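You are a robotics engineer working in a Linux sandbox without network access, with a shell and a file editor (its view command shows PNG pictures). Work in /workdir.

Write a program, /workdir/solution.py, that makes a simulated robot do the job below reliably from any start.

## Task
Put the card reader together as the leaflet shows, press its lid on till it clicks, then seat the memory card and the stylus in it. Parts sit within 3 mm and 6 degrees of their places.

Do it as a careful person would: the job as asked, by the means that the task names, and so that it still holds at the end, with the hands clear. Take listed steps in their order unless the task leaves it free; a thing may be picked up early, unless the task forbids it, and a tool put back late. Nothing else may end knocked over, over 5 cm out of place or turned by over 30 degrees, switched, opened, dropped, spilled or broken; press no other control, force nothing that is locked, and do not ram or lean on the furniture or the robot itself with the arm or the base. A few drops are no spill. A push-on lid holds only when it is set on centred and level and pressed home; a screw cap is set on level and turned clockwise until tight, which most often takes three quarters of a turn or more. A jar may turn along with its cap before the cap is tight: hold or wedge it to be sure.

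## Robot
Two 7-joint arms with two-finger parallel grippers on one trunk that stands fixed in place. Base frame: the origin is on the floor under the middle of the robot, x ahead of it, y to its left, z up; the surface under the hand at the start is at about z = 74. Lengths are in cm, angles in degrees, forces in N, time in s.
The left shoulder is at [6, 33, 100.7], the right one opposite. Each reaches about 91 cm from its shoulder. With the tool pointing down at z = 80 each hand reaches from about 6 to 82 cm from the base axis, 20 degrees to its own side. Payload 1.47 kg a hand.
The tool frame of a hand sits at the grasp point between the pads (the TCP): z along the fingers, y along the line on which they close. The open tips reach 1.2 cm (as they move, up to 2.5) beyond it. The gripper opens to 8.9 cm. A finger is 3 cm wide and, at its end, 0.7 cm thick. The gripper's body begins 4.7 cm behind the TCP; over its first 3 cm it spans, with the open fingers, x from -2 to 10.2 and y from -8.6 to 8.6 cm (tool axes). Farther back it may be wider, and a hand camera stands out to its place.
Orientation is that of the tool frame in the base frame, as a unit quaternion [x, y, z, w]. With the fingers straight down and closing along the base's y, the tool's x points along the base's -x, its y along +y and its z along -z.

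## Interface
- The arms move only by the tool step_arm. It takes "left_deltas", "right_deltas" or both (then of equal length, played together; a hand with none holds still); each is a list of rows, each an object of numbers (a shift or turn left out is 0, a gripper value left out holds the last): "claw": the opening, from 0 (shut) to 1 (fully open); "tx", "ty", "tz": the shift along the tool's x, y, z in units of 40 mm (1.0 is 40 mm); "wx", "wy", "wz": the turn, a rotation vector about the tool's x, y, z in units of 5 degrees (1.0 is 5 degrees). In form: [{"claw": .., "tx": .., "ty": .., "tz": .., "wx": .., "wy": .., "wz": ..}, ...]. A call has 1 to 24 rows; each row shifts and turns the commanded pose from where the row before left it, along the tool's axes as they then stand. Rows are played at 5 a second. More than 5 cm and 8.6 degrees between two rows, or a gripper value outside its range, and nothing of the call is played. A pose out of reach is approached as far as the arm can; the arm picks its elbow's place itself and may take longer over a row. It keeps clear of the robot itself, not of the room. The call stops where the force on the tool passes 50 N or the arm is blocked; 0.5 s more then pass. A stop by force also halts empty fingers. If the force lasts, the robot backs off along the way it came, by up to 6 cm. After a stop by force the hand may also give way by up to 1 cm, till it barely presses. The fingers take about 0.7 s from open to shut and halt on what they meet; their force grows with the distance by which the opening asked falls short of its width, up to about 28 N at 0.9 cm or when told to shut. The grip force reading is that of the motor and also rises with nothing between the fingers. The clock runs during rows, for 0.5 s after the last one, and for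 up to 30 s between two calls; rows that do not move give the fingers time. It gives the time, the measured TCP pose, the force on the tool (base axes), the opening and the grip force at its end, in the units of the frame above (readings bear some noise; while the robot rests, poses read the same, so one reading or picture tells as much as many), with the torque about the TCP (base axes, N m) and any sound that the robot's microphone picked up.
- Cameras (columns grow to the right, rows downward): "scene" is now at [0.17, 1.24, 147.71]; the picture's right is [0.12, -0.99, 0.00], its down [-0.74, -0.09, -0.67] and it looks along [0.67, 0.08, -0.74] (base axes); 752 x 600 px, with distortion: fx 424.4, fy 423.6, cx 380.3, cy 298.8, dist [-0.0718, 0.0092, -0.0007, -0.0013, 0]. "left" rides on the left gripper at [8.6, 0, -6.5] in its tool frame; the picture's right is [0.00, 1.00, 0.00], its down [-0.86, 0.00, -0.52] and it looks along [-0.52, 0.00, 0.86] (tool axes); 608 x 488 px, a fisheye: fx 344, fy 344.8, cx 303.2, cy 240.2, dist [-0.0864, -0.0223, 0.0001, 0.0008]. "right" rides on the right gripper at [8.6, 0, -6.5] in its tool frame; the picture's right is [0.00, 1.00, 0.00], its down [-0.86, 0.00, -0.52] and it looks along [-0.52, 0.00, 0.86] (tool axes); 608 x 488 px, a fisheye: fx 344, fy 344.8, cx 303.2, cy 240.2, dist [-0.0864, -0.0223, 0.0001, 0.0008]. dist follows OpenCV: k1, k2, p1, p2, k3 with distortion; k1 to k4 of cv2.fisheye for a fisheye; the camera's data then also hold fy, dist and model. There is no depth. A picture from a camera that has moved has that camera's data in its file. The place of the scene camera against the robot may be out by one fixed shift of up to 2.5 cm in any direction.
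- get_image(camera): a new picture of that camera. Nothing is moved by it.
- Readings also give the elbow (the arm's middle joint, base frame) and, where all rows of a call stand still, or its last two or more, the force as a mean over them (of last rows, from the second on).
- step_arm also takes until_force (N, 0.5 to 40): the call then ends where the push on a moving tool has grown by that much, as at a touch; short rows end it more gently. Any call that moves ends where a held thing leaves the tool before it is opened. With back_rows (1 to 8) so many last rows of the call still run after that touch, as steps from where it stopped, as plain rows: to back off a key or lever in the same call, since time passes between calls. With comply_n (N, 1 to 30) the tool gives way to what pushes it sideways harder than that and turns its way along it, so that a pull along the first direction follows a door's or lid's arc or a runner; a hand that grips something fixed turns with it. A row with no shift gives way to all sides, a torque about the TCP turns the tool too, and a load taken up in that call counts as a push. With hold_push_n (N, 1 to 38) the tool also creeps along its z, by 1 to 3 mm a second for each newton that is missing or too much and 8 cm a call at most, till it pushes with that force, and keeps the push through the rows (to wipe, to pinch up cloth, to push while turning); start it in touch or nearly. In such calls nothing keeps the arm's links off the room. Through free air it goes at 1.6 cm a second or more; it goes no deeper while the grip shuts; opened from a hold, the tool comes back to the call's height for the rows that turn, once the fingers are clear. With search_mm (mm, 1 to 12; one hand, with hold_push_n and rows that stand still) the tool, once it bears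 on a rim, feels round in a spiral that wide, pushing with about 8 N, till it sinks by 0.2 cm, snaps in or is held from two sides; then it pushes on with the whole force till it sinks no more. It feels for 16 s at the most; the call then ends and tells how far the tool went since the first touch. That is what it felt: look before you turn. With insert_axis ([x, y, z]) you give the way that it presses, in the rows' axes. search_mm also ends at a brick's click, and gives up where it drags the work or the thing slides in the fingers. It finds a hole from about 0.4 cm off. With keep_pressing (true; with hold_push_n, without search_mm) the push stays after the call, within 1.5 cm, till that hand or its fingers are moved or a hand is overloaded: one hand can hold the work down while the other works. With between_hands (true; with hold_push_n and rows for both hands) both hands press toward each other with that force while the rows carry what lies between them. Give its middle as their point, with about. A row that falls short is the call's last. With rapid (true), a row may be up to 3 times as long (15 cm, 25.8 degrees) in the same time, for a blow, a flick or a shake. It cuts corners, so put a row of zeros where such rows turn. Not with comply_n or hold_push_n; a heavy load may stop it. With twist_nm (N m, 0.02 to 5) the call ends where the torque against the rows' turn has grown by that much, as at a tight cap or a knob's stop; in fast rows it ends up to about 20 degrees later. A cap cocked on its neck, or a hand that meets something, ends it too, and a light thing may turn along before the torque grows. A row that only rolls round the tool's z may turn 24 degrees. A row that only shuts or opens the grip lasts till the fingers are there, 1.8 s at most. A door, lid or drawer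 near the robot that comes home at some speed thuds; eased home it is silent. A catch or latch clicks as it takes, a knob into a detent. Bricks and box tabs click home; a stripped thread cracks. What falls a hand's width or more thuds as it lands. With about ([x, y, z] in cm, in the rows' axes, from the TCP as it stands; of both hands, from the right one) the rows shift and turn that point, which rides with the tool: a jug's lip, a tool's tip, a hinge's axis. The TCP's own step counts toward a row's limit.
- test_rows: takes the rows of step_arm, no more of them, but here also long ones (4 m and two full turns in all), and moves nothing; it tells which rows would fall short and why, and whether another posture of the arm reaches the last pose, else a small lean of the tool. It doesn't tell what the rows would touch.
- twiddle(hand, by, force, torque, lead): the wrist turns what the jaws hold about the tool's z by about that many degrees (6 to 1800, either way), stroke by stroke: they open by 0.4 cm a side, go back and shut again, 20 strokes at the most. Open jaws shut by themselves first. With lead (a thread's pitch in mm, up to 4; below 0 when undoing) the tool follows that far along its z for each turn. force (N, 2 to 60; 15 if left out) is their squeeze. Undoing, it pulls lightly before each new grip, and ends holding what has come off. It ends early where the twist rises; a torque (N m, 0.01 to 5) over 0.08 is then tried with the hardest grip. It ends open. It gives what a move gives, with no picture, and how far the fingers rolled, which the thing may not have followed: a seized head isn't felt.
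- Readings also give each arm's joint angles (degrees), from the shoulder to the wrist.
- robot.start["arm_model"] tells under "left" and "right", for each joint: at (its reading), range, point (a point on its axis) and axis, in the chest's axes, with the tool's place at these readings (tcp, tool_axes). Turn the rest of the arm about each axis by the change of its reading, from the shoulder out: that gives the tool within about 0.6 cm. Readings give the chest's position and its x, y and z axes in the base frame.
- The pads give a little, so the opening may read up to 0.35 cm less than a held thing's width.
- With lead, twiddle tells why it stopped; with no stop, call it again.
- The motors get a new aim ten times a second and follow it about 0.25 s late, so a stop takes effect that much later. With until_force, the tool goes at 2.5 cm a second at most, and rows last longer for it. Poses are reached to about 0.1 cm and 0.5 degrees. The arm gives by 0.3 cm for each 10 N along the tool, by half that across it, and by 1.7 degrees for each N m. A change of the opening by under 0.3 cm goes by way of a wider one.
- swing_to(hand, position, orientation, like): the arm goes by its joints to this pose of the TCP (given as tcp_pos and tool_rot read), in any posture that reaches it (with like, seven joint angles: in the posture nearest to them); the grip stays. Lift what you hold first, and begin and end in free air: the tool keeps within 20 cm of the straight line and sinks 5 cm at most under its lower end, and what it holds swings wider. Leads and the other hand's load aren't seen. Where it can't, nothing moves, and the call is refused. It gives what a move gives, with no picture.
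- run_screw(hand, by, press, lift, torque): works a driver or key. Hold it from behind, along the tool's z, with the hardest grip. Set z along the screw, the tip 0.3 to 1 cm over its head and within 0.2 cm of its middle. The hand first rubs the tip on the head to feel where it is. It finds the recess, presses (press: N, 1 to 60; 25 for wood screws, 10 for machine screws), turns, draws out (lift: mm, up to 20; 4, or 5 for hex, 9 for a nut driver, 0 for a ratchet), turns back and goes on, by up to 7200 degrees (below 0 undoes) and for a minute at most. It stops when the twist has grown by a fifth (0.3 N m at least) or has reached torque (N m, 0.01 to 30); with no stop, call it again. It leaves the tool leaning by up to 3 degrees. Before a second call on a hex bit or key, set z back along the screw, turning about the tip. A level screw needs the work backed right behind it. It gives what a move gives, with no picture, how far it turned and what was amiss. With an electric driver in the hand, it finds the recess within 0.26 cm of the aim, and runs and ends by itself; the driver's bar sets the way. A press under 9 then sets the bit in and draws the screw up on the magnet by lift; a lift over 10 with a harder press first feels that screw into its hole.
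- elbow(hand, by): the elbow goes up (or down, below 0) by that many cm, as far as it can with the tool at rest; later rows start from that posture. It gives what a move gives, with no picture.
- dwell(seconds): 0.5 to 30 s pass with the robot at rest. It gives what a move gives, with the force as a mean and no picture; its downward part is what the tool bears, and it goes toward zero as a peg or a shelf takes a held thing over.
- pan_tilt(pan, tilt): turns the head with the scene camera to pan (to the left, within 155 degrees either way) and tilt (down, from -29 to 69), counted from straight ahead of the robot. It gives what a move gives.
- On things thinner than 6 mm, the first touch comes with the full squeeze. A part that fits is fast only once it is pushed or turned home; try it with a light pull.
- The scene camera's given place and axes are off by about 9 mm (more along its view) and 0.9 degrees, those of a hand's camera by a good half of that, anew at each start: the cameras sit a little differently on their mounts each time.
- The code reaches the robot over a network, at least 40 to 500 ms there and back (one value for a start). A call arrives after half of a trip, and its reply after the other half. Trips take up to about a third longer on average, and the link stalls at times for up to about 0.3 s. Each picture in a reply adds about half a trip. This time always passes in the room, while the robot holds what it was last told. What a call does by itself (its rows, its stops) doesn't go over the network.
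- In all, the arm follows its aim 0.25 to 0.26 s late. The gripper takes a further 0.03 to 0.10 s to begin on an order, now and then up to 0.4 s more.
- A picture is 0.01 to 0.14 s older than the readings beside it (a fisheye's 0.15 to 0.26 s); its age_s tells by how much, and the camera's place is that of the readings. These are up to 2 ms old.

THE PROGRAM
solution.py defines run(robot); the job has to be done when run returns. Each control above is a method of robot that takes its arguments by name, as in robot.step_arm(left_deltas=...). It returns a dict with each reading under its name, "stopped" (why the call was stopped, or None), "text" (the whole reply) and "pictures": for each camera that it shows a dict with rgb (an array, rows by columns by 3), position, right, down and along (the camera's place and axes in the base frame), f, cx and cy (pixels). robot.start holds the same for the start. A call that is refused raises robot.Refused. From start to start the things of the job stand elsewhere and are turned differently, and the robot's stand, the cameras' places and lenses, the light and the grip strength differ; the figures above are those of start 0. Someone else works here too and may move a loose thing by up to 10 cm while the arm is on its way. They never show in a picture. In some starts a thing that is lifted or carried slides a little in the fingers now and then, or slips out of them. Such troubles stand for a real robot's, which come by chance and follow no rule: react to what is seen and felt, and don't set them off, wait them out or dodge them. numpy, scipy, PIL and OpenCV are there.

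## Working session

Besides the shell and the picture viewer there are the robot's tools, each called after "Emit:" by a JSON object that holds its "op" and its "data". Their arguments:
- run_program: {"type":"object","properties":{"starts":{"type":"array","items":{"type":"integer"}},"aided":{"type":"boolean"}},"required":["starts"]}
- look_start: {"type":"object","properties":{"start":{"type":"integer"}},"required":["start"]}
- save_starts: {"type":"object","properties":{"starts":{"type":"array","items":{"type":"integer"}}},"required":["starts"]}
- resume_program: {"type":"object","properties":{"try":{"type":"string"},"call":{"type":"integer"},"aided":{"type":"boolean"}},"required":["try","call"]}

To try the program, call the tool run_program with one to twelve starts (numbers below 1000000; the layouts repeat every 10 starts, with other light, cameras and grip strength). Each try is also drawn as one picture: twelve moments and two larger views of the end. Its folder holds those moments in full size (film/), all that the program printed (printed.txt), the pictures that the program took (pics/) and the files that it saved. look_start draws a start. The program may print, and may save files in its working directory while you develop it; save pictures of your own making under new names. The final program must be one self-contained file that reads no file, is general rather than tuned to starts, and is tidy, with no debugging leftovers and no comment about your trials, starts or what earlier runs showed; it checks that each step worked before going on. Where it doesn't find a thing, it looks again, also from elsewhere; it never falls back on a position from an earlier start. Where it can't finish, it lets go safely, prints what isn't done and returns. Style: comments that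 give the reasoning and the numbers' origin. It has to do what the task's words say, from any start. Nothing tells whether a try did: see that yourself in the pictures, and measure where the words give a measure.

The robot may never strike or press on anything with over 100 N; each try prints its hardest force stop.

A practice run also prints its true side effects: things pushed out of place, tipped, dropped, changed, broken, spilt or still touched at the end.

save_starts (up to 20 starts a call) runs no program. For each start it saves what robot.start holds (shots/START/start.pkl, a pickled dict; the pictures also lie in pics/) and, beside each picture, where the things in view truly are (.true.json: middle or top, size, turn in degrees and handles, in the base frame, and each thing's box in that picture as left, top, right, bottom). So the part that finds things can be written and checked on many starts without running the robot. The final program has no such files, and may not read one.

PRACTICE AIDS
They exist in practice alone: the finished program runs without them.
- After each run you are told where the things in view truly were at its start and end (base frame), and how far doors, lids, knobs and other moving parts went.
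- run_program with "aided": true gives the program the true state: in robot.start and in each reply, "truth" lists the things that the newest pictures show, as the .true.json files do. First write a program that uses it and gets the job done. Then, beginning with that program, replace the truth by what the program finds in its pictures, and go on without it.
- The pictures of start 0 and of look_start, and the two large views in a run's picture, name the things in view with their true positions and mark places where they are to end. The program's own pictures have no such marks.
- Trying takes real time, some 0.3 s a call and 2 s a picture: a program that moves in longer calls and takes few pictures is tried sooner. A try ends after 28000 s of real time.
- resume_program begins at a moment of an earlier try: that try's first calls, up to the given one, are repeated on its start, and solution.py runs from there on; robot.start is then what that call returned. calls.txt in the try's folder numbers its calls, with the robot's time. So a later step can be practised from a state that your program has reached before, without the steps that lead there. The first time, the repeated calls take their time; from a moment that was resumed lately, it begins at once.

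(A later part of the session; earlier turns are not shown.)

```bash
cd /workdir; cat src/10_geometry.py src/20_parts.py src/25_hand.py
```

```text
import collections
import contextlib
import copy
import functools
import itertools

import cv2
import numpy as np
from scipy.spatial import KDTree
from scipy.spatial.transform import Rotation

# ---------------------------------------------------------------------------
# Geometry. Lengths are in cm, angles in degrees, poses are 4 x 4 matrices.
# ---------------------------------------------------------------------------
TABLE = 74.0  # height of the work surface, from the robot's description
UP = np.array([0.0, 0.0, 1.0])


def pose(at=(0, 0, 0), rot=None):
    out = np.eye(4)
    out[:3, 3] = at
    if rot is not None:
        out[:3, :3] = rot
    return out


def spin(vector):
    """Rotation matrix of a rotation vector given in degrees."""
    return cv2.Rodrigues(np.radians(np.asarray(vector, float)))[0]


def rx(angle):
    return spin([angle, 0, 0])


def ry(angle):
    return spin([0, angle, 0])


def rz(angle):
    return spin([0, 0, angle])


def turn_vector(rot):
    return np.degrees(Rotation.from_matrix(rot).as_rotvec())


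def inverse(p):
    return pose(-p[:3, :3].T @ p[:3, 3], p[:3, :3].T)


def apply(p, points):
    return np.asarray(points, float) @ p[:3, :3].T + p[:3, 3]


def shifted(p, by):
    return pose(p[:3, 3] + by, p[:3, :3])


def raised(p, by):
    return shifted(p, by * UP)


def norm(vector, axis=None):
    return np.linalg.norm(vector, axis=axis)


def unit(vector):
    vector = np.asarray(vector, float)
    return vector / (np.linalg.norm(vector, axis=-1, keepdims=True) + 1e-12)


def angle_between(a, b):
    return np.degrees(np.arccos(np.clip(unit(a) @ unit(b), -1, 1)))


def wrap(angle):
    return (angle + 180) % 360 - 180


def heading(vector):
    return np.degrees(np.arctan2(vector[1], vector[0]))


def least_turn(a, b):
    """The smallest rotation that takes direction a to direction b."""
    axis = np.cross(a, b)
    if norm(axis) < 1e-9:
        axis = np.cross(a, [0.6, 0.48, 0.64])
    return spin(unit(axis) * angle_between(a, b))


# ---------------------------------------------------------------------------
# Shapes: convex solids with convex cuts, good for ray casting and for edges.
# ---------------------------------------------------------------------------
def rect(x0, x1, y0, y1, corner=0.0):
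    if not corner:
        return np.array([[x0, y0], [x1, y0], [x1, y1], [x0, y1]], float)
    c = corner
    return np.array([[x0 + c, y0], [x1 - c, y0], [x1, y0 + c], [x1, y1 - c],
                     [x1 - c, y1], [x0 + c, y1], [x0, y1 - c], [x0, y0 + c]], float)


def oblong(length, width, corner=0.0, x=0.0, y=0.0):
    return rect(x - length / 2, x + length / 2, y - width / 2, y + width / 2, corner)


def disc(diameter, x=0.0, y=0.0, sides=20):
    a = np.arange(sides) * 2 * np.pi / sides
    # The corners stand out a little, so that the polygon has the circle's mean radius.
    radius = diameter / 2 * (1 + (np.pi / sides) ** 2 / 3)
    return np.stack([x + radius * np.cos(a), y + radius * np.sin(a)], 1)


class Solid:
    """A convex body through a stack of (height, outline) rings."""

    def __init__(self, rings, colour=None, cuts=(), place=None):
        self.colour, self.cuts = colour, list(cuts)
        v = np.array([np.c_[outline, np.full(len(outline), z)] for z, outline in rings])
        ahead = np.roll(v, -1, 1)
        side = unit(np.cross(ahead[:-1] - v[:-1] + ahead[1:] - v[1:], v[1:] - v[:-1]))
        cap = np.tile(UP, (1, v.shape[1], 1))
        faces = np.concatenate([-cap, side, cap])
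        # An edge is its two ends and the normals of the faces that meet there.
        around = np.stack([v, ahead, faces[:-1], faces[1:]], 2).reshape(-1, 4, 3)
        upright = np.stack([v[:-1], v[1:], side, np.roll(side, 1, 1)], 2).reshape(-1, 4, 3)
        self.edges = np.concatenate([around, upright])
        self.normals = np.vstack([side.reshape(-1, 3), -UP, UP])
        on_face = np.vstack([v[:-1].reshape(-1, 3), v[0, 0], v[-1, 0]])
        self.corners = v.reshape(-1, 3)
        if place is not None:
            self.edges = self.edges @ place[:3, :3].T
            self.edges[:, :2] += place[:3, 3]
            self.normals = self.normals @ place[:3, :3].T
            on_face, self.corners = apply(place, on_face), apply(place, self.corners)
        self.offsets = (self.normals * on_face).sum(1)
        self.centre = self.corners.mean(0)
        self.radius = norm(self.corners - self.centre, 1).max()

    def span(self, origin, rays):
        """Where each ray enters and leaves, and through which faces."""
        slope = rays @ self.normals.T
        slope[np.abs(slope) < 1e-9] = 1e-9
        t = (self.offsets - self.normals @ origin) / slope
        enter, leave = np.where(slope < 0, t, -np.inf), np.where(slope > 0, t, np.inf)
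        first, last = enter.argmax(1), leave.argmin(1)
        rows = np.arange(len(rays))
        return enter[rows, first], leave[rows, last], first, last

    def outside(self, points):
        """About how far points lie outside the body, cuts left aside (inside: below 0)."""
        return (points @ self.normals.T - self.offsets).max(-1)


def prism(outline, z0, z1, colour=None, cuts=(), place=None):
    return Solid([(z0, outline), (z1, outline)], colour, cuts, place)


def turned(profile, colour=None, x=0.0, y=0.0, cuts=(), place=None, sides=20):
    """A round body from (height, diameter) pairs."""
    return Solid([(z, disc(d, x, y, sides)) for z, d in profile], colour, cuts, place)


class Shape:
    """Solids in a thing's own frame, with points along their edges to look for."""

    def __init__(self, solids, spacing=0.15):
        self.solids = solids
        edges = np.concatenate([part.edges for s in solids for part in [s] + s.cuts])
        hollow = np.concatenate([np.full(len(part.edges), part is not s)
                                 for s in solids for part in [s] + s.cuts])
        count = np.maximum(1, np.round(norm(edges[:, 1] - edges[:, 0], 1) / spacing)).astype(int)
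        self.edge = np.repeat(np.arange(len(edges)), count)
        self.share = np.concatenate([(np.arange(n) + 0.5) / n for n in count])
        e = edges[self.edge]
        self.points = e[:, 0] + self.share[:, None] * (e[:, 1] - e[:, 0])
        self.tangents, self.faces = unit(e[:, 1] - e[:, 0]), e[:, 2:]
        # Faces that meet at under 25 degrees are facets of a round surface.
        self.crease = (e[:, 2] * e[:, 3]).sum(1) < np.cos(np.radians(25))
        self.hollow = hollow[self.edge]
        self.corners = np.vstack([s.corners for s in solids])
        self.centre = (self.corners.min(0) + self.corners.max(0)) / 2
        self.radius = norm(self.corners - self.centre, 1).max()

    def cast(self, origin, rays):
        """Distance, surface normal and colour of what each ray meets first."""
        depth = np.full(len(rays), np.inf)
        normal, colour = np.zeros((len(rays), 3)), np.zeros((len(rays), 3))
        for s in self.solids:
            to = s.centre - origin
            near = np.flatnonzero(to @ to - (rays @ to) ** 2 < s.radius ** 2)
            t, end, face, _ = s.span(origin, rays[near])
            met = (t < end) & (t > 0) & (t < depth[near])
            near, t, end, n = near[met], t[met], end[met], s.normals[face[met]]
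            spans = [(cut, cut.span(origin, rays[near])) for cut in s.cuts]
            for cut, (t0, t1, _, last) in spans + spans[::-1]:
                through = (t0 < t + 1e-4) & (t < t1)
                t[through], n[through] = t1[through], -cut.normals[last[through]]
            met = (t < end - 1e-4) & (t < depth[near])
            depth[near[met]], normal[near[met]], colour[near[met]] = t[met], n[met], s.colour
        return depth, normal, colour


# ---------------------------------------------------------------------------
# The parts, measured in close-up pictures. Each has its origin in the middle of
# its foot; x runs along the reader toward the battery, y away from the buttons.
# Colours are those of a top face, as shares of the table's red, green and blue.
# ---------------------------------------------------------------------------
GREY, BLACK, WHITE = (0.66, 0.66, 0.66), (0.27, 0.27, 0.27), (1.45, 1.42, 1.4)
GREEN, BLUE, RED, MINT = (0.42, 0.78, 0.48), (0.43, 0.7, 1.2), (1.35, 0.4, 0.38), (0.58, 1.25, 0.85)
BRASS, YELLOW, ORANGE = (1.15, 0.96, 0.52), (1.45, 1.2, 0.4), (1.05, 0.58, 0.38)
METAL = (np.nan,) * 3

BUTTON_AT, PIPE_AT, SLEEVE_AT, CARD_AT = (-2.7, -0.8), (-0.6, -0.9), (2.9, 1.5), (-1.6, 1.2)


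def shell_shape():
    inner = oblong(8.58, 4.58)
    solids = [prism(oblong(9.6, 5.6, 0.1), 0, 0.3, GREY),
              prism(oblong(9.0, 5.0, 0.08), 0.3, 1.2, GREY, [prism(inner, 0.3, 1.2)]),
              prism(rect(1.5, 4.29, -2.29, 2.29), 0.3, 0.88, GREY,
                    [prism(oblong(2.48, 2.87, 0, 2.9, -0.8), 0.3, 0.88),
                     prism(disc(1.18, *SLEEVE_AT), 0.3, 0.88)])]
    solids += [prism(disc(0.7, x, y, 16), 0.3, 0.7, GREY) for x in (-3.7, 0.9) for y in (-1.7, 1.7)]
    solids += [turned([(0.7, 0.34), (1.22, 0.34), (1.3, 0.2)], GREY, x, y, sides=12)
               for x, y in ((-3.7, -1.7), (0.9, 1.7))]
    return Shape(solids)


def board_shape():
    holes = [prism(disc(0.42, 2.3 * s, 1.7 * s, 12), 0, 0.16) for s in (-1, 1)]
    chips = [(2.17, 0.05, 0.7, 0.9), (-2.28, 0.45, 0.5, 0.5), (-0.8, 0.3, 0.8, 0.4)]
    return Shape([prism(oblong(5.5, 4.3, 0.08), 0, 0.16, GREEN, holes),
                  prism(oblong(3.0, 0.78, 0, -0.2, 1.2), 0.16, 1.58, METAL),
                  prism(oblong(2.48, 0.27, 0, -0.2, 1.2), 1.58, 1.585, BLACK),
                  prism(disc(1.4, 0.8, -0.9), 0.16, 0.8, BLACK,
                        [prism(disc(1.06, 0.8, -0.9), 0.16, 0.8)]),
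                  prism(oblong(1.0, 1.0, 0, -1.3, -0.8), 0.16, 0.55, BLACK),
                  prism(disc(0.38, -1.3, -0.8, 12), 0.55, 1.11, (1.2, 1.2, 1.15))]
                 + [prism(oblong(a, b, 0, x, y), 0.16, 0.2, BLACK) for x, y, a, b in chips])


def lid_shape():
    # The holes are drawn as dark plugs under their bevels, which is how they look.
    holes = ((1.4, BUTTON_AT), (1.1, PIPE_AT), (1.2, SLEEVE_AT))
    bevels = [turned([(2.31, d), (2.4, d + 0.18)], None, *at) for d, at in holes]
    return Shape([prism(oblong(9.6, 5.6, 0.12), 0, 2.4, WHITE, bevels),
                  prism(oblong(2.6, 0.35, 0, *CARD_AT), 2.4, 2.405, BLACK)]
                 + [prism(disc(d, *at), 2.31, 2.315, BLACK) for d, at in holes])


def stylus_shape():
    cones = [turned([(1.37, 0.7), (1.96, 0.05)], BLACK, place=pose([0, 0, 5.79], ry(a)), sides=12)
             for a in (90, -90)]
    return Shape([prism(disc(0.46, sides=16), 0, 3.82, METAL),
                  prism(oblong(1.37, 1.37, 0.08), 3.82, 5.01, BLACK),
                  prism(oblong(1.75, 1.94, 0.18), 5.01, 5.46, BLACK),
                  prism(oblong(2.75, 2.01, 0.25), 5.46, 6.9, BLACK)] + cones)


def leaflet_shape():
    # A sheet that leans back by 30 degrees; its origin is the middle of its lower edge.
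    lean = pose([0, 0, 0.3], rx(-30))
    return Shape([prism(rect(-21, 21, 0, 0.3), 0, 30.2, (1.75, 1.68, 1.56), place=lean)], 0.5)


def holder_shape(plate, blocks):
    """An orange holder: a plate screwed to the table, with (length, x, height) blocks on it."""
    length, width = plate
    return Shape([prism(oblong(length, width), 0, 0.2, ORANGE)]
                 + [prism(oblong(a, width, 0, x), 0.2, z, ORANGE) for a, x, z in blocks], 0.25)


SHAPES = {
    'shell': shell_shape(),
    'board': board_shape(),
    'battery': Shape([Solid([(z, oblong(2.4 - b, 2.8 - b, 0.11 - b / 4)) for z, b in
                             ((0, 0.14), (0.07, 0), (1.73, 0), (1.8, 0.14))], BLUE)]),
    'sleeve': Shape([prism(disc(1.1), 0, 2.8, BRASS, [prism(disc(0.62, sides=12), 0, 2.8)])], 0.08),
    'button': Shape([turned([(0, 1.28), (2.05, 1.28), (2.2, 1.0)], RED)], 0.08),
    'pipe': Shape([turned([(0, 0.8), (0.1, 0.98), (2.3, 0.98), (2.4, 0.8)], MINT)], 0.08),
    'lid': lid_shape(),
    'card': Shape([prism(oblong(2.4, 0.21), 0, 3.2, YELLOW),
                   prism(rect(-1.02, 1.02, -0.11, -0.1), 1.95, 3.05, WHITE)], 0.1),  # its label
    'stylus': stylus_shape(),
    'leaflet': leaflet_shape(),
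    'rack': holder_shape((13.3, 2.55), [(10.9, 0, 0.95)]),
    'card holder': holder_shape((6.35, 1.95), [(3.55, 0, 1.23)]),
    'stand': holder_shape((8.3, 2.8), [(5.5, 0, 5.0)]),
    'cradle': holder_shape((6.2, 3.0), [(0.5, -1.35, 1.3), (0.5, 1.35, 1.3)]),
}

# In the leaflet's order: the part that takes each one up, its place there, and how far
# above that place it first meets something.
SEATS = {
    'board': ('shell', (-1.4, 0, 0.7), 0.6),
    'battery': ('shell', (2.9, -0.8, 0.3), 0.58),
    'sleeve': ('shell', (*SLEEVE_AT, 0.3), 0.58),
    'button': ('board', (-1.3, -0.8, 0.55), 0.56),
    'pipe': ('board', (0.8, -0.9, 0.16), 0.64),
    'lid': ('shell', (0, 0, 0.6), 0.65),
    'card': ('lid', (*CARD_AT, 0.4), 2.0),
    'stylus': ('lid', (*SLEEVE_AT, -0.3), 2.8),
}
STEPS = ('shell',) + tuple(SEATS)


# ---------------------------------------------------------------------------
# The hand, in the tool's frame: the robot's description, and for the fingers
# what the hand's own camera shows of them.
# ---------------------------------------------------------------------------
DOWN = np.diag([-1.0, 1.0, -1.0])  # fingers down, camera toward the robot
FULL_OPENING = 8.88
PAD = 1.48  # half the width of a pad
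FREE_SIGHT = ry(-19) @ UP  # from the camera to the middle of what the fingers leave of its picture


def tip_depth(opening):
    """How far the finger tips reach beyond the TCP: they swing on links 5.5 cm long."""
    return np.sqrt(5.5 ** 2 - (opening / 2 - 0.9) ** 2) - 2.95


def block(x0, x1, y0, y1, z0, z1):
    return prism(rect(x0, x1, min(y0, y1), max(y0, y1)), z0, z1, (0.1, 0.1, 0.1))


@functools.lru_cache(None)
def finger_shape(opening):
    """Plate, pad and rib of both fingers. They look 2.2 mm shorter than a touch shows them to be."""
    h, t = opening / 2, tip_depth(opening) - 0.22
    solids = []
    for s in (-1, 1):
        on_plate = pose([0, s * (h + 0.09), t - 1.82], np.eye(3)[[1, 2, 0]])
        solids += [block(-1.52, 1.52, s * (h + 0.16), s * (h + 0.74), t - 3.55, t),
                   prism(oblong(3.72, 2 * PAD, 0.2), -0.07, 0.07, (0.1, 0.1, 0.1), place=on_plate),
                   block(-0.75, 0.75, s * (h + 0.74), s * (h + 1.42), t - 3.5, t - 0.96)]
    return Shape(solids)


@functools.lru_cache(None)
def knuckle_shape(opening):
    """Rough blocks round the links and the palm, which hide the bottom of the picture."""
    h, t = opening / 2, tip_depth(opening)
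    return Shape([block(-1.9, 1.9, s * (h + 0.1), s * (h + 5), -7, t - 3.3) for s in (-1, 1)]
                 + [block(-2, 2, -7, 7, -8, -3.3)], 5)


def skin(x0, x1, y0, y1, z0, z1, spacing):
    """Points all over the outside of a block, and of its mirror image on the other finger."""
    ends = np.array([[x0, y0, z0], [x1, y1, z1]])
    steps = [np.linspace(a, b, int(np.ceil((b - a) / spacing)) + 1) for a, b in ends.T]
    points = np.stack(np.meshgrid(*steps), -1).reshape(-1, 3)
    points = points[(points[:, None] == ends).any((1, 2))]
    return np.vstack([points, points * [1, -1, 1]])


@functools.lru_cache(None)
def hand_points(width, opening):
    """Points on the fingers, their links and the hand's body, between two openings."""
    shut, wide = width / 2, opening / 2
    t = max(tip_depth(width), tip_depth(opening))
    tips = np.vstack([skin(-1.52, 1.52, shut, wide + 0.74, t - 0.01, t, 0.3),
                      skin(-0.75, 0.75, wide + 0.9, wide + 1.42, t - 0.97, t - 0.96, 0.3)]
                     + [skin(x, x, shut, wide + 0.74, t - 3.6, t, 0.35) for x in (-1.52, 1.52)])
    links = np.vstack([skin(-1.3, 1.3, shut + 0.5, wide + 2.0, t - 5.3, t - 3.9, 0.7),
                       skin(-1.3, 1.3, wide + 2.0, wide + 3.4, t - 6.7, t - 5.3, 0.7)])
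    body = np.vstack([skin(-1.5, 1.5, 0.7, max(wide + 3.7, 5.0), -8, -5.2, 1.4),  # palm
                      skin(2, 10.2, 0.6, 1.8, -11, -4.7, 1.4),  # camera
                      skin(-3.8, 3.8, 0.7, 5.5, -14, -7.7, 1.6),  # housing
                      skin(-4.5, 4.5, 1.5, 4.5, -29, -14, 3.0)])  # wrist
    return np.unique(tips, axis=0), links, body
```

```bash
cd /workdir; cat src/30_vision.py
```

```text
# ---------------------------------------------------------------------------
# Pictures
# ---------------------------------------------------------------------------
def tones(rgb):
    """Lightness and two colour shares. Shade changes the first alone, and contrasts not at all."""
    r, g, b = np.moveaxis(rgb, -1, 0)
    light = (r + g + b) / 3 + 0.12  # the addend keeps the grain in black from being blown up
    return np.stack([0.8 * np.log(light), (r - g) / light, ((r + g) / 2 - b) / light], -1)


class Mount:
    """How a camera really sits, against the place and axes that its pictures give."""

    def __init__(self, error=np.eye(4), shift=1.1, turn=1.2):
        # Before any picture, it may be out by twice what the robot's description says.
        self.error = error.copy()
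        self.certainty = np.diag(1 / np.repeat([shift, np.radians(turn)], 3) ** 2)


class View:
    """One picture with its camera. Colours are taken as shares of the table's."""

    def __init__(self, picture, mount, hand=()):
        self.mount, self.hand = mount, list(hand)
        axes = np.array([picture['right'], picture['down'], picture['along']]).T
        self.given = pose(picture['position'], Rotation.from_matrix(axes).as_matrix())
        self.focal = np.array([picture['f'], picture.get('fy', picture['f'])])
        self.middle = np.array([picture['cx'], picture['cy']])
        self.dist, self.fisheye = picture['dist'], picture['model'] == 'fisheye'
        self.rgb = picture['rgb']
        self.size = np.array(self.rgb.shape[1::-1])
        h, w = self.rgb.shape[:2]
        table = np.median(self.rgb[h // 12:h * 5 // 8:3, w // 6:w * 5 // 6:3], axis=(0, 1))
        self.show(self.rgb / np.maximum(table, 20))

    def show(self, image):
        self.image = image.astype(np.float32)
        self.tones = tones(cv2.GaussianBlur(self.image, (0, 0), 0.7))

    @property
    def camera(self):
        return self.given @ self.mount.error

    def pixels(self, q):
        """Pixels of points in the camera's frame."""
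        k = self.dist
        r = np.hypot(q[..., 0], q[..., 1]) + 1e-9
        if self.fisheye:
            a = np.minimum(np.arctan2(r, q[..., 2]), 1.35)  # the polynomial folds back beyond
            a2 = a * a
            scale = a * (1 + a2 * (k[0] + a2 * (k[1] + a2 * (k[2] + a2 * k[3])))) / r
        else:
            z = np.maximum(q[..., 2], r / 1.6)
            a2 = (r / z) ** 2
            scale = (1 + a2 * (k[0] + a2 * k[1])) / z
        return q[..., :2] * scale[..., None] * self.focal + self.middle

    def project(self, points):
        return self.pixels(apply(inverse(self.camera), points))

    def rays(self, uv):
        """Unit rays through pixels, in the base frame."""
        flat = (np.asarray(uv, float) - self.middle) / self.focal
        a = np.linspace(0, 1.2 if self.fisheye else 1.0, 600)
        along = self.pixels(np.stack([np.sin(a), 0 * a, np.cos(a)], 1))[:, 0]
        a = np.interp(norm(flat, -1), (along - self.middle[0]) / self.focal[0], a)[..., None]
        return np.concatenate([unit(flat) * np.sin(a), np.cos(a)], -1) @ self.camera[:3, :3].T

    def on_level(self, uv, z):
        rays, eye = self.rays(uv), self.camera[:3, 3]
        return eye + rays * ((z - eye[2]) / np.minimum(rays[..., 2:], -0.05))

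    def inside(self, uv, border=3):
        ok = ((uv > border) & (uv < self.size - 1 - border)).all(-1)
        if self.fisheye:  # its round field ends 0.9 focal lengths from the middle
            ok &= norm(uv - self.middle, -1) < 0.9 * self.focal[0] - border
        return ok

    def sample(self, uv, image=None):
        uv = uv.astype(np.float32)
        return cv2.remap(self.image if image is None else image, uv[..., 0], uv[..., 1],
                         cv2.INTER_LINEAR, borderMode=cv2.BORDER_REPLICATE)


def look_through(view, scene, rays):
    """Depth, expected colour and index of the (shape, pose) in the scene that each ray meets."""
    eye = view.camera[:3, 3]
    depth, which = np.full(len(rays), np.inf), np.full(len(rays), -1)
    colour = np.ones((len(rays), 3))
    for index, (shape, p) in enumerate(scene):
        to = apply(p, shape.centre) - eye
        near = np.flatnonzero(to @ to - (rays @ to) ** 2 < shape.radius ** 2)
        if len(near):
            d, n, c = shape.cast(apply(inverse(p), eye), rays[near] @ p[:3, :3])
            first = d < depth[near]
            # Light comes from above: upright faces show 0.6 of a top's brightness.
            shade = 0.6 + 0.4 * np.maximum(n[first] @ p[2, :3], -0.3)
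            near = near[first]
            depth[near], which[near], colour[near] = d[first], index, c[first] * shade[:, None]
    return depth, np.maximum(colour, 0.17), which  # with stray light, nothing looks darker


class Outline:
    """The edge points of a shape that a view should show, with the contrast across them."""

    def __init__(self, view, shape, p, others=(), most=600):
        eye = apply(inverse(p), view.camera[:3, 3])
        facing = np.einsum('nij,nj->ni', shape.faces, eye - shape.points) > 0
        rim = facing[:, 0] != facing[:, 1]
        keep = np.flatnonzero(np.where(shape.hollow, shape.crease,
                                       rim | shape.crease & facing[:, 0]))
        keep = keep[::1 + len(keep) // (2 * most)]
        world = apply(p, shape.points[keep])
        uv = view.project(world)
        along = view.project(world + 0.02 * shape.tangents[keep] @ p[:3, :3].T) - uv
        across = unit(along[:, ::-1] * [1, -1])
        rays = view.rays(np.concatenate([uv - 0.9 * across, uv + 0.9 * across, uv]))
        depth, colour, which = look_through(view, [(shape, p)] + list(others) + view.hand, rays)
        n = len(keep)
        distance = norm(world - view.camera[:3, 3], 1)
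        seen = (depth[2 * n:] > distance - 0.06) & view.inside(uv)
        seen &= (which[:n] == 0) | (which[n:2 * n] == 0)
        seen &= np.abs(depth[:2 * n].reshape(2, n) - distance).min(0) < 0.04 * distance
        # A finger may lie behind an edge, but where it covers a part its model is too rough.
        seen &= ((which <= len(others)) | (depth > np.tile(distance, 3))).reshape(3, n).all(0)
        contrast = tones(colour[n:2 * n]) - tones(colour[:n])
        # A colour that is not a number stands for bare metal, which may be light or dark.
        seen &= ~(norm(contrast, 1) < 0.09)
        seen &= ~np.isnan(colour[:2 * n, 0]).reshape(2, n).all(0) | shape.crease[keep]
        # Where the colours differ, they tell more than lightness, which shadows can reverse.
        coloured = norm(contrast[:, 1:], 1) > 0.25
        contrast[coloured, 0] *= 0.3
        self.view, self.index = view, keep[seen]
        self.points, self.across = shape.points[self.index], across[seen]
        self.metal = np.isnan(contrast[seen, 0])
        self.expected = np.where(self.metal, 0.45, norm(contrast[seen], 1))
        self.direction = unit(np.nan_to_num(contrast[seen]))

    def response(self, step):
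        """How much of the change in tone across each edge point (last axis but one) is as expected."""
        return np.where(self.metal, norm(step, -1), (step * self.direction).sum(-1))

    def match(self, p, reach):
        """Looks across each edge point for the picture's edge: offsets in pixels and weights."""
        if not len(self.points):
            return np.zeros(0), np.zeros(0)
        steps = np.arange(-np.ceil(2 * reach) - 5, np.ceil(2 * reach) + 6) / 2
        uv = self.view.project(apply(p, self.points))
        line = uv + steps[:, None, None] * self.across
        along = self.across[:, ::-1] * [1, -1]
        profile = sum(self.view.sample(line + k * along) for k in (-1, 0, 1)) / 3
        tone, rise, steps = tones(profile), profile[4:] - profile[:-4], steps[2:-2]
        response = self.response(tone[4:] - tone[:-4])
        # Grain gives steps of up to about 0.025; a real edge shows at least 0.3 of the expected one.
        grain = 0.025 / (profile[2:-2].mean(-1) + 0.12)
        strength = np.clip((response - grain) / (0.06 + 0.3 * self.expected), 0, 1)
        strength[1:-1] *= (response[1:-1] >= response[:-2]) & (response[1:-1] > response[2:])
        merit = strength * (response + 0.3) * np.exp(-0.5 * (steps[:, None] / reach) ** 2)
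        best, each = merit[2:-2].argmax(0) + 2, np.arange(len(uv))
        # Tones draw an edge toward its dark side, so its exact place is taken from plain colours.
        around = (rise[best + np.arange(-2, 3)[:, None], each] * rise[best, each]).sum(-1)
        peak = around[1:-1].argmax(0)
        a, b, c = (around[peak + k, each] for k in range(3))
        shift = peak - 1 + np.clip(0.5 * (a - c) / np.minimum(a - 2 * b + c, -1e-6), -1, 1)
        strength = strength[best, each]
        return np.where(strength > 0, steps[best] + shift / 2, 0), strength * self.view.inside(uv)


def nudged(p, step, about):
    """A pose after a small shift and turn (radians) about a point."""
    turn = spin(np.degrees(step[3:]))
    return pose(about + turn @ (p[:3, 3] - about) + step[:3], turn @ p[:3, :3])


class Guess:
    """A thing's pose while it is being fitted, and how far it may be from the first guess.

    slack: shifts (cm) and turns (degrees) along the axes of frame (default: the base's).
    """

    def __init__(self, shape, p, slack, frame=None):
        self.shape, self.pose = shape, p.copy()
        frame = np.kron(np.eye(2), np.eye(3) if frame is None else frame)
        spread = np.r_[slack[:3], np.radians(slack[3:])]
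        self.certainty = frame @ np.diag(1 / spread ** 2) @ frame.T
        self.moved = np.zeros(6)
        self.agreement, self.in_sight = 0.0, 0

    @property
    def centre(self):
        return apply(self.pose, self.shape.centre)


def fit(guesses, views, reaches=(8, 4, 2, 1.5), others=(), mounts=(), most=600):
    """Moves the guesses, and the mounts named, till their edges lie on those of the pictures.

    Gauss-Newton on the distances across the edges, with a search that narrows from
    round to round. Leaves in each guess the share of its edge points that were found,
    and returns how certain all the unknowns are (the inverse of their covariance).
    """
    mounts = list(mounts)
    size = 6 * (len(guesses) + len(mounts))
    moved = [g.moved for g in guesses] + [np.zeros(6) for _ in mounts]
    for reach in reaches:
        outlines = [(i, Outline(v, g.shape, g.pose, most=most, others=list(others) + [
            (h.shape, h.pose) for h in guesses if h is not g]))
            for i, g in enumerate(guesses) for v in views
            if v.inside(v.project(apply(g.pose, g.shape.points[::10]))).any()]
        for _ in range(3):
            normal, pull = np.zeros((size, size)), np.zeros(size)
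            for k, item in enumerate(guesses + mounts):
                normal[6 * k:6 * k + 6, 6 * k:6 * k + 6] = item.certainty
                pull[6 * k:6 * k + 6] = -item.certainty @ moved[k]
            tally = np.zeros((len(guesses), 2))
            for i, outline in outlines:
                view, guess = outline.view, guesses[i]
                offset, weight = outline.match(guess.pose, reach)
                if not len(offset):
                    continue
                tally[i] += (np.minimum(2 * weight, 1) * (np.abs(offset) < 1)).sum(), len(offset)
                # Errors along one edge go together, so a point counts as 2 pixels of noise.
                weight = weight / (1 + (offset / (0.35 * reach)) ** 2) / max(2.0, reach) ** 2
                world = apply(guess.pose, outline.points)
                q = apply(inverse(view.camera), world)
                uv = view.pixels(q)
                slope = np.stack([((view.pixels(q + 1e-4 * e) - uv) * outline.across).sum(1)
                                  for e in np.eye(3)], 1) / 1e-4
                in_base = slope @ view.camera[:3, :3].T
                rows = np.c_[in_base, np.cross(world - guess.centre, in_base)]
                columns = np.arange(6) + 6 * i
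                if view.mount in mounts:
                    rows = np.c_[rows, -slope, -np.cross(q, slope)]
                    first = 6 * (len(guesses) + mounts.index(view.mount))
                    columns = np.r_[columns, np.arange(6) + first]
                normal[np.ix_(columns, columns)] += rows.T @ (rows * weight[:, None])
                pull[columns] += rows.T @ (weight * offset)
            steps = np.linalg.solve(normal, pull).reshape(-1, 6)
            for total, step in zip(moved, steps):
                total += step
            for guess, step in zip(guesses, steps):
                guess.pose = nudged(guess.pose, step, guess.centre)
            for mount, step in zip(mounts, steps[len(guesses):]):
                mount.error = mount.error @ pose(step[:3], spin(np.degrees(step[3:])))
    for guess, (found, expected) in zip(guesses, tally):
        guess.agreement, guess.in_sight = found / max(expected, 1), expected
    return normal
```

```bash
cd /workdir; cat src/35_finding.py
```

```text
# ---------------------------------------------------------------------------
# Finding things: blobs of the right colour say where, edges say how it lies.
# ---------------------------------------------------------------------------
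FLAT = [3, 3, 0.01, 0.01, 0.01, 20]  # slack of a thing that rests on the table
ROUND = ('sleeve', 'button', 'pipe')
REVERSIBLE = ('sleeve', 'pipe')  # both ends are alike
HOLDERS = ('stand', 'rack', 'cradle', 'card holder')
# A right fit finds 0.5 to 0.9 of its edges, down to 0.3 under glare; a wrong one 0.1 to 0.35.
SURE, SEEN, GLIMPSED = 0.6, 0.42, 0.3

# Hue (degrees), saturation and brightness against the table, with a margin round
# what the parts show in light and shade.
LOOKS = {
    'battery': ((195, 240), (0.28, 1), (0.3, 9)),
    'board': ((95, 145), (0.17, 1), (0.3, 1.3)),
    'pipe': ((136, 165), (0.2, 1), (0.4, 9)),
    'button': ((-15, 9), (0.42, 1), (0.4, 9)),
    'sleeve': ((29, 60), (0.25, 1), (0.3, 9)),
    'card': ((31, 60), (0.3, 1), (0.4, 9)),
    'stylus': ((-60, 300), (0, 0.45), (0, 0.42)),
    'lid': ((-60, 300), (0, 0.16), (1.27, 9)),
    'shell': ((-60, 300), (0, 0.2), (0.3, 0.8)),
    **dict.fromkeys(HOLDERS, ((9, 28), (0.3, 1), (0.25, 9))),
}

# The ways a thing can come to rest on the table, the likeliest first.
RESTS = {name: [np.eye(3)] for name in SHAPES}
RESTS.update({name: [np.eye(3), ry(90)] for name in ROUND})
RESTS['button'] += [rx(180)]
RESTS['battery'] += [rx(90), ry(90), rx(180), rx(-90), ry(-90)]
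RESTS['card'] = [rx(-90), ry(90), rx(90), ry(-90)]
RESTS['stylus'] = [rx(90), rx(180), rx(-90)]
# Turns that leave a part the same.
SYMMETRIES = {name: [np.eye(4)] for name in SHAPES}
SYMMETRIES.update({name: [pose(rot=rz(a)) for a in range(0, 360, 15)] for name in ROUND})
# Ways to stand that need something to lean on.
PROPPED = {'card': [np.eye(3)], 'stylus': [np.eye(3)] + [rx(90) @ rz(a) for a in (45, 90, 135)]}


def resting(name, rot, xy):
    """The pose in which a thing, so turned, rests on the table with its middle at xy."""
    shape = SHAPES[name]
    centre = rot @ shape.centre
    return pose([xy[0] - centre[0], xy[1] - centre[1], TABLE - (shape.corners @ rot[2]).min()], rot)


def centre_of(name, p):
    return apply(p, SHAPES[name].centre)


def end_over_end(name, p):
    return p @ pose(2 * SHAPES[name].centre, rx(180))


def laid_flat(name, p):
    """The pose at rest on the table that is within the error of measurement of p, or None."""
    rot, centre = p[:3, :3], centre_of(name, p)
    if name in ROUND and abs(rot[2, 2]) < 0.5:  # on its side, any side is as good as another
        rot = rot @ rz(heading(-rot[2]))
    for rest, turn in itertools.product(RESTS[name], SYMMETRIES[name]):
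        top = rot @ turn[:3, :3] @ rest[2]
        flat = resting(name, least_turn(top, UP) @ rot, centre)
        tolerance = max(6, 18 / SHAPES[name].radius)  # for small things, 3 mm at their ends
        if angle_between(top, UP) < tolerance and centre[2] - centre_of(name, flat)[2] < 0.3:
            return flat
    return None


def scene_of(things, without=()):
    return [(SHAPES[name], p) for name, p in things.items() if name not in without]


def within_work_area(points):
    """Ahead of the robot, and not much beyond the reach of its hands."""
    x, y = points[..., 0], points[..., 1]
    return (x > 25) & (np.abs(y) < 58) & (np.hypot(x, y) < 95)


def grid(reach_x, reach_y, step):
    x, y = (np.arange(-round(r / step), round(r / step) + 1) * step for r in (reach_x, reach_y))
    return np.stack(np.meshgrid(x, y, [0.0]), -1).reshape(-1, 3)


def shift_scores(view, shape, p, shifts, others=(), gap=2.0):
    """For each shift of a pose, the share of the shape's edges that the picture bears out."""
    outline = Outline(view, shape, p, others, most=110)
    if len(outline.points) < 10:
        return np.zeros(len(shifts))
    uv = view.project(apply(p, outline.points) + shifts[:, None])
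    step = (view.sample(uv + gap * outline.across, view.tones)
            - view.sample(uv - gap * outline.across, view.tones))
    share = outline.response(step) / (0.1 + 0.5 * outline.expected)
    return (np.clip(share, -0.3, 1) * view.inside(uv)).mean(1)


def best_pose(views, shape, poses, shifts, others=(), gap=2.0, toll=0.0):
    """The best score among all these poses and shifts, and that pose.

    toll is taken off the score for each cm from the first pose, which wins a near tie so.
    """
    best = (-np.inf, None)
    for p in poses:
        scores = np.mean([shift_scores(v, shape, p, shifts, others, gap) for v in views], 0)
        swing = norm(apply(p, shape.corners) - apply(poses[0], shape.corners), 1).max()
        scores -= toll * (norm(shifts, 1) + swing)
        if scores.max() > best[0]:
            best = (scores.max(), shifted(p, shifts[scores.argmax()]))
    return best


def blobs(view, name, things):
    """Patches of a thing's colour that no known thing explains: place and area (cm2) of each."""
    hue, saturation, value = cv2.split(cv2.cvtColor(cv2.blur(view.image, (2, 2)), cv2.COLOR_RGB2HSV))
    if name == 'shell':  # grey on grey: it is only darker than the table right beside it
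        around = cv2.medianBlur(np.clip(100 * value, 1, 255).astype(np.uint8), 121)
        value = 100 * value / around
    mask = np.ones(hue.shape, bool)
    for channel, (low, high) in zip(((hue + 60) % 360 - 60, saturation, value), LOOKS[name]):
        mask &= (channel >= low) & (channel <= high)
    uv = np.argwhere(mask)[:, ::-1].astype(float)
    uv = uv[view.inside(uv, 8)]
    uv = uv[within_work_area(view.on_level(uv, TABLE + 1))]
    known = [n for n in things if n != name]
    _, expected, which = look_through(view, scene_of(things, [name]) + view.hand, view.rays(uv))
    fresh = which < 0
    if name not in HOLDERS + ('shell',):
        # A part may lie in front of a known thing, where the colour is more like the part's.
        seen = view.tones[uv[:, 1].astype(int), uv[:, 0].astype(int)]
        own = tones(0.8 * np.array(SHAPES[name].solids[-(name == 'stylus')].colour))
        odd = [norm((seen - tone) * [0.5, 1, 1], 1) for tone in (own, np.nan_to_num(tones(expected)))]
        fresh |= (odd[0] < odd[1]) & np.isin(which, [i for i, n in enumerate(known) if n != 'leaflet'])
    u, v = uv[fresh].astype(int).T
    mask = np.zeros(hue.shape, np.uint8)
    mask[v, u] = 1
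    mask = cv2.morphologyEx(mask, cv2.MORPH_CLOSE, np.ones((9, 9) if name == 'shell' else (3, 3)))
    mask = cv2.morphologyEx(mask, cv2.MORPH_OPEN, np.ones((5, 5) if name == 'stylus' else (3, 3)))
    _, _, stats, middles = cv2.connectedComponentsWithStats(mask)
    found = []
    for area, uv in zip(stats[1:, cv2.CC_STAT_AREA], middles[1:]):
        at = view.on_level(uv, TABLE + 1)
        found.append((uv, area * (norm(at - view.camera[:3, 3]) / view.focal[0]) ** 2))
    return found


def sharpest(views, point, things, name, count=3):
    """The views that see a point from nearest, with nothing but low things in the way."""
    def distance(view):
        to = point - view.camera[:3, 3]
        around = unit(to + grid(1, 1, 1) * min(SHAPES[name].radius, 3))
        tall = [(SHAPES[n], p) for n, p in things.items() if n in ('leaflet', 'stand') and n != name]
        hidden = look_through(view, tall + view.hand, around)[0] < norm(to) - 1
        hidden |= ~view.inside(view.project(view.camera[:3, 3] + around), 10)
        return norm(to) * (1 + 2 * hidden.mean()) if hidden.mean() < 0.7 else np.inf

    ranked = sorted((distance(v), i) for i, v in enumerate(views))
    return [views[i] for d, i in ranked[:count] if d < 1.8 * ranked[0][0]]


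def measure(name, p, views, things, reaches=(5, 3, 2, 1.5)):
    """Fits a thing freely; if it turns out to rest on the table, again as resting on it."""
    shape, others = SHAPES[name], scene_of(things, [name])
    guess = Guess(shape, p, [1, 1, 0.5, 8, 8, 10] if len(views) > 1 else [1, 1, 0.1, 2, 2, 10])
    fit([guess], views, reaches, others)
    in_shell = name in SEATS and 'shell' in things and (
        np.abs(apply(inverse(things['shell']), guess.centre)[:2]) < [4.5, 2.5]).all()
    if not in_shell and laid_flat(name, guess.pose) is not None:
        flat = Guess(shape, laid_flat(name, guess.pose), FLAT)
        fit([flat], views, reaches[1:], others)
        if flat.agreement > 0.85 * guess.agreement or flat.centre[2] > guess.centre[2] + 0.1:
            guess = flat
    sunk = TABLE - apply(guess.pose, shape.corners)[:, 2].min()
    guess.agreement *= np.clip(1.3 - sunk, 0, 1)  # by more than 3 mm, that can't be so
    return guess


def measure_with_marks(name, p, views, things, reaches=(5, 3, 2, 1.5)):
    """Measures a thing and puts it the right way round."""
    guess = measure(name, p, views, things, reaches)
    p = right_way_round(name, guess.pose, views, scene_of(things, [name]))
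    if name == 'card' and not np.allclose(p, guess.pose):  # the label's edges are part of its fit
        return measure(name, p, views, things, reaches)
    guess.pose = p
    return guess


def right_way_round(name, p, views, others):
    """Of two poses with the same outline, the one that the marks on the part bear out."""
    if name in REVERSIBLE:
        return p if p[2, 2] >= 0 else end_over_end(name, p)
    test = {'battery': with_print_on_top, 'button': with_bore_at_foot, 'card': with_label_in_front,
            'stylus': with_screws_behind}
    return test[name](p, views, others) if name in test else p


def in_plain_sight(view, points, others):
    """Which of these points nothing hides from a view, apart from the thing that they are on."""
    to = points - view.camera[:3, 3]
    clear = look_through(view, others + view.hand, unit(to))[0] > norm(to, 1)
    return clear & view.inside(view.project(points))


def likeliest_turn(name, p, merit):
    """Of the four poses of a block that have one outline, the one with the greatest merit."""
    turns = [p, p @ pose(rot=rz(180))]
    turns += [end_over_end(name, q) for q in turns]
    # Where the pictures tell nothing, it stays as it was, or at least the same end up.
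    return turns[np.argmax([merit(q) + bonus for q, bonus in zip(turns, (0.03, 0.02, 0, 0))])]


def with_print_on_top(p, views, others):
    """The battery's pose, turned so that its print is on top and reads the same way as the lid's."""
    # The strokes of "3.7 V", in half millimetres.
    strokes = ([(2, 10), (5, 11), (7, 10), (6, 7), (8, 5), (5, 3), (2, 4)], [(10, 4), (11, 3)],
               [(13, 11), (19, 11), (15, 3)], [(24, 11), (28, 3), (32, 11)])
    text = cv2.polylines(np.zeros((15, 35), np.float32), [np.array(s) for s in strokes], False, 1)
    text = cv2.GaussianBlur(text, (0, 0), 1.2)

    def merit(q):
        total, face = 0.0, apply(q, grid(1.0, 0.55, 0.05) + 1.8 * UP).reshape(23, 41, 3)
        for view in views:
            facing = unit(view.camera[:3, 3] - face[11, 20]) @ q[:3, 2]
            if facing > 0.35 and in_plain_sight(view, face[::11, ::5].reshape(-1, 3), others).all():
                red = view.sample(view.project(face))[..., 0].copy()
                # The print correlates by 0.6 to 0.9, and 0.15 less if turned round; a bare face by 0.2.
                total += facing ** 2 * (cv2.matchTemplate(red, text, cv2.TM_CCOEFF_NORMED).max() - 0.4)
        return total

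    return likeliest_turn('battery', p, merit)


def with_screws_behind(p, views, others):
    """The stylus's pose, turned round unless its head has the screws behind and the print in front."""
    x, z = np.meshgrid(np.linspace(-1, 1, 41), np.linspace(5.75, 6.75, 21))
    screws = np.hypot(np.abs(x) - 0.7, z - 6.45) < 0.24
    vote = 0.0
    for view in views:
        corners = [apply(p, grid(0.36, 0.2, 0.04) + [0.52 * side, 0.72 * side, 6.9]) for side in (-1, 1)]
        facing = unit(view.camera[:3, 3] - corners[0].mean(0)) @ p[:3, 2]
        if facing > 0.33 and all(in_plain_sight(view, corner[::8], others).all() for corner in corners):
            # On the head's top, the corner with the white print varies 2 to 10 times as much as a bare one.
            spread = [np.ptp(np.percentile(view.sample(view.project(corner)[None]).mean(-1), (15, 85)))
                      for corner in corners]
            vote += facing * np.log((spread[0] + 0.03) / (spread[1] + 0.03))
    for view, side in itertools.product(views, (1, -1)):
        face = apply(p, np.stack([x, np.full_like(x, side), z], -1))
        to = view.camera[:3, 3] - face[10, 20]
        facing = side * unit(to) @ p[:3, 1]
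        if facing > 0.6 and norm(to) < 27 and in_plain_sight(view, face[::5, ::5].reshape(-1, 3), others).all():
            light = np.log(view.sample(view.project(face)).mean(-1) + 0.05)
            light -= np.median(light, 0)  # takes out the seam, which runs up the face
            marks = (cv2.GaussianBlur(light, (0, 0), 1) - cv2.GaussianBlur(light, (0, 0), 4)) ** 2
            # Screws stand out against the rest of the face by a factor of 3 to 9, grain by under 2.
            ratio = np.sqrt(marks[screws].mean() / (np.median(marks) + 1e-4))
            vote += side * facing * np.log(ratio / 2.1)
    return p if vote > -0.3 else p @ pose(rot=rz(180))


def with_bore_at_foot(p, views, others):
    """The button's pose, reversed if its bore, or the seam 5.5 mm from that end, shows at the other."""
    def unevenness(q):
        end = apply(q, grid(0.27, 0.27, 0.045) + 2.2 * UP)
        light = [view.sample(view.project(end)[None])[..., 0] for view in views
                 if unit(view.camera[:3, 3] - q[:3, 3]) @ q[:3, 2] > 0.5
                 and in_plain_sight(view, end[::6], others).all()]
        return min((patch.std() / patch.mean() for patch in light), default=0)

    def seam(q):
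        strength = []
        for view in views:
            eye = apply(inverse(q), view.camera[:3, 3])
            around = np.radians(heading(eye) + np.linspace(-45, 45, 19))
            z, around = np.meshgrid(np.linspace(0.3, 0.8, 21), around, indexing='ij')
            points = apply(q, np.stack([0.64 * np.cos(around), 0.64 * np.sin(around), z], -1))
            seen = in_plain_sight(view, points[10], others)
            if seen.mean() > 0.5:
                light = view.sample(view.project(points))[:, seen, 0]
                # A line 1 mm darker or lighter than both its sides, within 1.5 mm of its place.
                ridge = 2 * light[4:-4] - light[:-8] - light[8:]
                strength.append(np.abs(ridge / light[4:-4]).mean(1).max() / norm(eye))
        return sum(strength)

    other = end_over_end('button', p)
    if abs(p[2, 2]) < 0.7:
        return other if seam(other) > 1.1 * seam(p) else p
    upright, upside_down = sorted((p, other), key=lambda q: -q[2, 2])
    # The plain end is even within 3 %; with the bore in it, it varies by about 10 %.
    return upside_down if unevenness(upright) > 0.065 else upright


def with_label_in_front(p, views, others):
    """The card's pose, turned so that its label is at the top in front and its contacts at the foot behind."""
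    x, z = np.meshgrid(np.linspace(-0.85, 0.85, 35), np.linspace(0.25, 0.6, 4))

    def merit(q):
        total = 0.0
        for view in views:
            facing = unit(view.camera[:3, 3] - centre_of('card', q)) @ q[:3, 1]
            ends = [apply(q, np.stack([x, np.full_like(x, 0.1 * np.sign(facing)), h], -1))
                    for h in (z, 3.2 - z)]
            seen = [in_plain_sight(view, end[:, ::4].reshape(-1, 3), others).mean() for end in ends]
            foot, top = (view.sample(view.project(end)) for end in ends)
            if facing < -0.2 and seen[1] > 0.9:
                # The share of yellow is about 0.7 on the bare card and 0.1 on the label.
                total -= facing * (0.4 - np.median(tones(top)[..., 2]))
            elif facing > 0.5 and min(seen) > 0.9:
                stripes = [np.diff(tones(end)[..., 0], axis=1).std() for end in (foot, top)]
                total += facing * 0.1 * np.clip(np.log(stripes[0] / stripes[1]), -1, 1)
        return total

    return likeliest_turn('card', p, merit)


def identify(name, view, uv, views, things):
    """The best fit of a thing to a blob, over all the ways in which it may lie there."""
    shape, others = SHAPES[name], scene_of(things, [name])
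    eye = view.camera[:3, 3]
    views = sharpest(views, view.on_level(uv, TABLE + 1), things, name)
    leeway = 0.25 + 0.35 * shape.radius
    starts = []
    # Of two rests with the same outline, one will do: the marks tell them apart afterwards.
    for rest in RESTS[name][:{'stylus': 2, 'battery': 3, 'button': 2, 'card': 2}.get(name)] + PROPPED.get(name, []):
        # Turn in steps that move the thing's ends by half a centimetre.
        yaws = np.arange(0, 360, min(30, np.degrees(0.5 / shape.radius)))
        if name in HOLDERS or name == 'battery' or name in ROUND:
            yaws = yaws[yaws < (1 if name in ROUND and abs(rest[2, 2]) > 0.5 else 180)]
        # The stylus's blob is its head.
        mark = [0, 0, 5.7] if name == 'stylus' else shape.centre
        poses = [resting(name, rz(yaw) @ rest, [0, 0]) for yaw in yaws]
        poses = [shifted(p, view.on_level(uv, apply(p, mark)[2]) - apply(p, mark)) for p in poses]
        starts.append(best_pose([view], shape, poses, grid(leeway, leeway, 0.22), others))
    fits = []
    for score, p in starts:
        if score < 0.75 * max(s for s, _ in starts) or not views:
            continue
        if name not in HOLDERS:
            # It may lie on something: try it higher up along the line of sight, and tipped.
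            ray = eye - centre_of(name, p)
            p = best_pose(views, shape, [p], np.arange(0, 4, 0.15)[:, None] * ray / ray[2], others)[1]
            p = climb(name, p, views, others)
        fits.append(measure_with_marks(name, p, views, things))
    return max(fits, key=lambda g: g.agreement, default=None)


def climb(name, p, views, others):
    """Tips and shifts a pose step by step, for as long as the pictures bear it out better."""
    turns = np.radians(np.vstack([grid(11, 11, 11), 11 * UP, -11 * UP]))
    nearby = np.vstack([grid(0.4, 0.4, 0.2) + [0, 0, z] for z in (-0.25, 0, 0.25, 0.5)])
    best = -np.inf
    for _ in range(5):
        score, q = best_pose(views, SHAPES[name], [nudged(p, np.r_[0, 0, 0, turn], centre_of(name, p))
                                                   for turn in turns], nearby, others)
        if score < best + 0.01:
            break
        best, p = score, q
    return p


# Area in cm2 of each thing's blob as the hands see it from above and aslant.
AREAS = {'battery': 8, 'board': 14, 'pipe': 2.3, 'button': 3, 'sleeve': 2.6, 'card': 3, 'stylus': 7,
         'lid': 55, 'shell': 45, 'stand': 30, 'rack': 28, 'card holder': 10, 'cradle': 15}


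def find(name, views, things):
    """Looks for a thing all over these views. Returns its best fit, or None."""
    if name == 'card' and 'card holder' in things:  # the likeliest place first
        p = with_label_in_front(raised(things['card holder'], 0.4), views, scene_of(things, [name]))
        near = sharpest(views, centre_of(name, p), things, name)
        guess = measure(name, p, near, things) if near else None
        if guess and guess.agreement > 0.52:
            return guess
    leads = []
    for view in views:
        for uv, area in blobs(view, name, things):
            odd = abs(np.log(area / AREAS[name]))
            if odd < 1.5:
                distance = norm(view.on_level(uv, TABLE + 1) - view.camera[:3, 3])
                leads.append((odd + distance / 20, view, uv))
    fits, tried = [], []
    for _, view, uv in sorted(leads, key=lambda lead: lead[0]):
        at = view.on_level(uv, TABLE + 1)
        if len(tried) < 6 and sum(norm(at - other) < 3 for other in tried) < 2:
            tried.append(at)
            guess = identify(name, view, uv, views, things)
            if guess is not None and guess.agreement > GLIMPSED:
                fits.append(guess)
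                if guess.agreement > (0.7 if name in ROUND else 0.52):
                    break
    return max(fits, key=lambda g: g.agreement, default=None)


def find_leaflet(view):
    """The leaflet's pose from the scene picture; it stands behind the parts, facing the robot."""
    # Its print, up to 30 pixels wide here, is painted over so that only the outline is left.
    view.show(cv2.morphologyEx(cv2.blur(view.image, (3, 3)), cv2.MORPH_CLOSE, np.ones((31, 31))))
    shape, poses = SHAPES['leaflet'], [pose([80, 0, TABLE], rz(yaw)) for yaw in range(-144, -30, 6)]
    p = best_pose([view], shape, poses, grid(30, 44, 2.0), gap=7)[1]
    # The camera's height may be 3 cm out, so the sheet's size tells its distance better than its foot.
    shifts = np.vstack([grid(14, 6, 0.8) + z * UP for z in np.arange(-4, 4.1, 0.8)])
    score, p = best_pose([view], shape, [p @ pose(rot=rz(a)) for a in range(-6, 7, 2)], shifts, gap=3)
    return raised(p, TABLE - p[2, 3]) if score > 0.3 else None


def refine_leaflet(p, views):
    """The scene camera's place may be 2.5 cm out; the hands' pictures tell better."""
    shape, guesses = SHAPES['leaflet'], []
    for turn in range(-8, 9, 2):
        start = best_pose(views, shape, [p @ pose(rot=rz(turn))], grid(7, 7, 0.4), gap=4, toll=0.003)[1]
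        guesses.append(Guess(shape, start, FLAT))
        fit(guesses[-1:], views, (10, 6, 3, 2), most=200)
    return max(guesses, key=lambda guess: guess.agreement).pose
```

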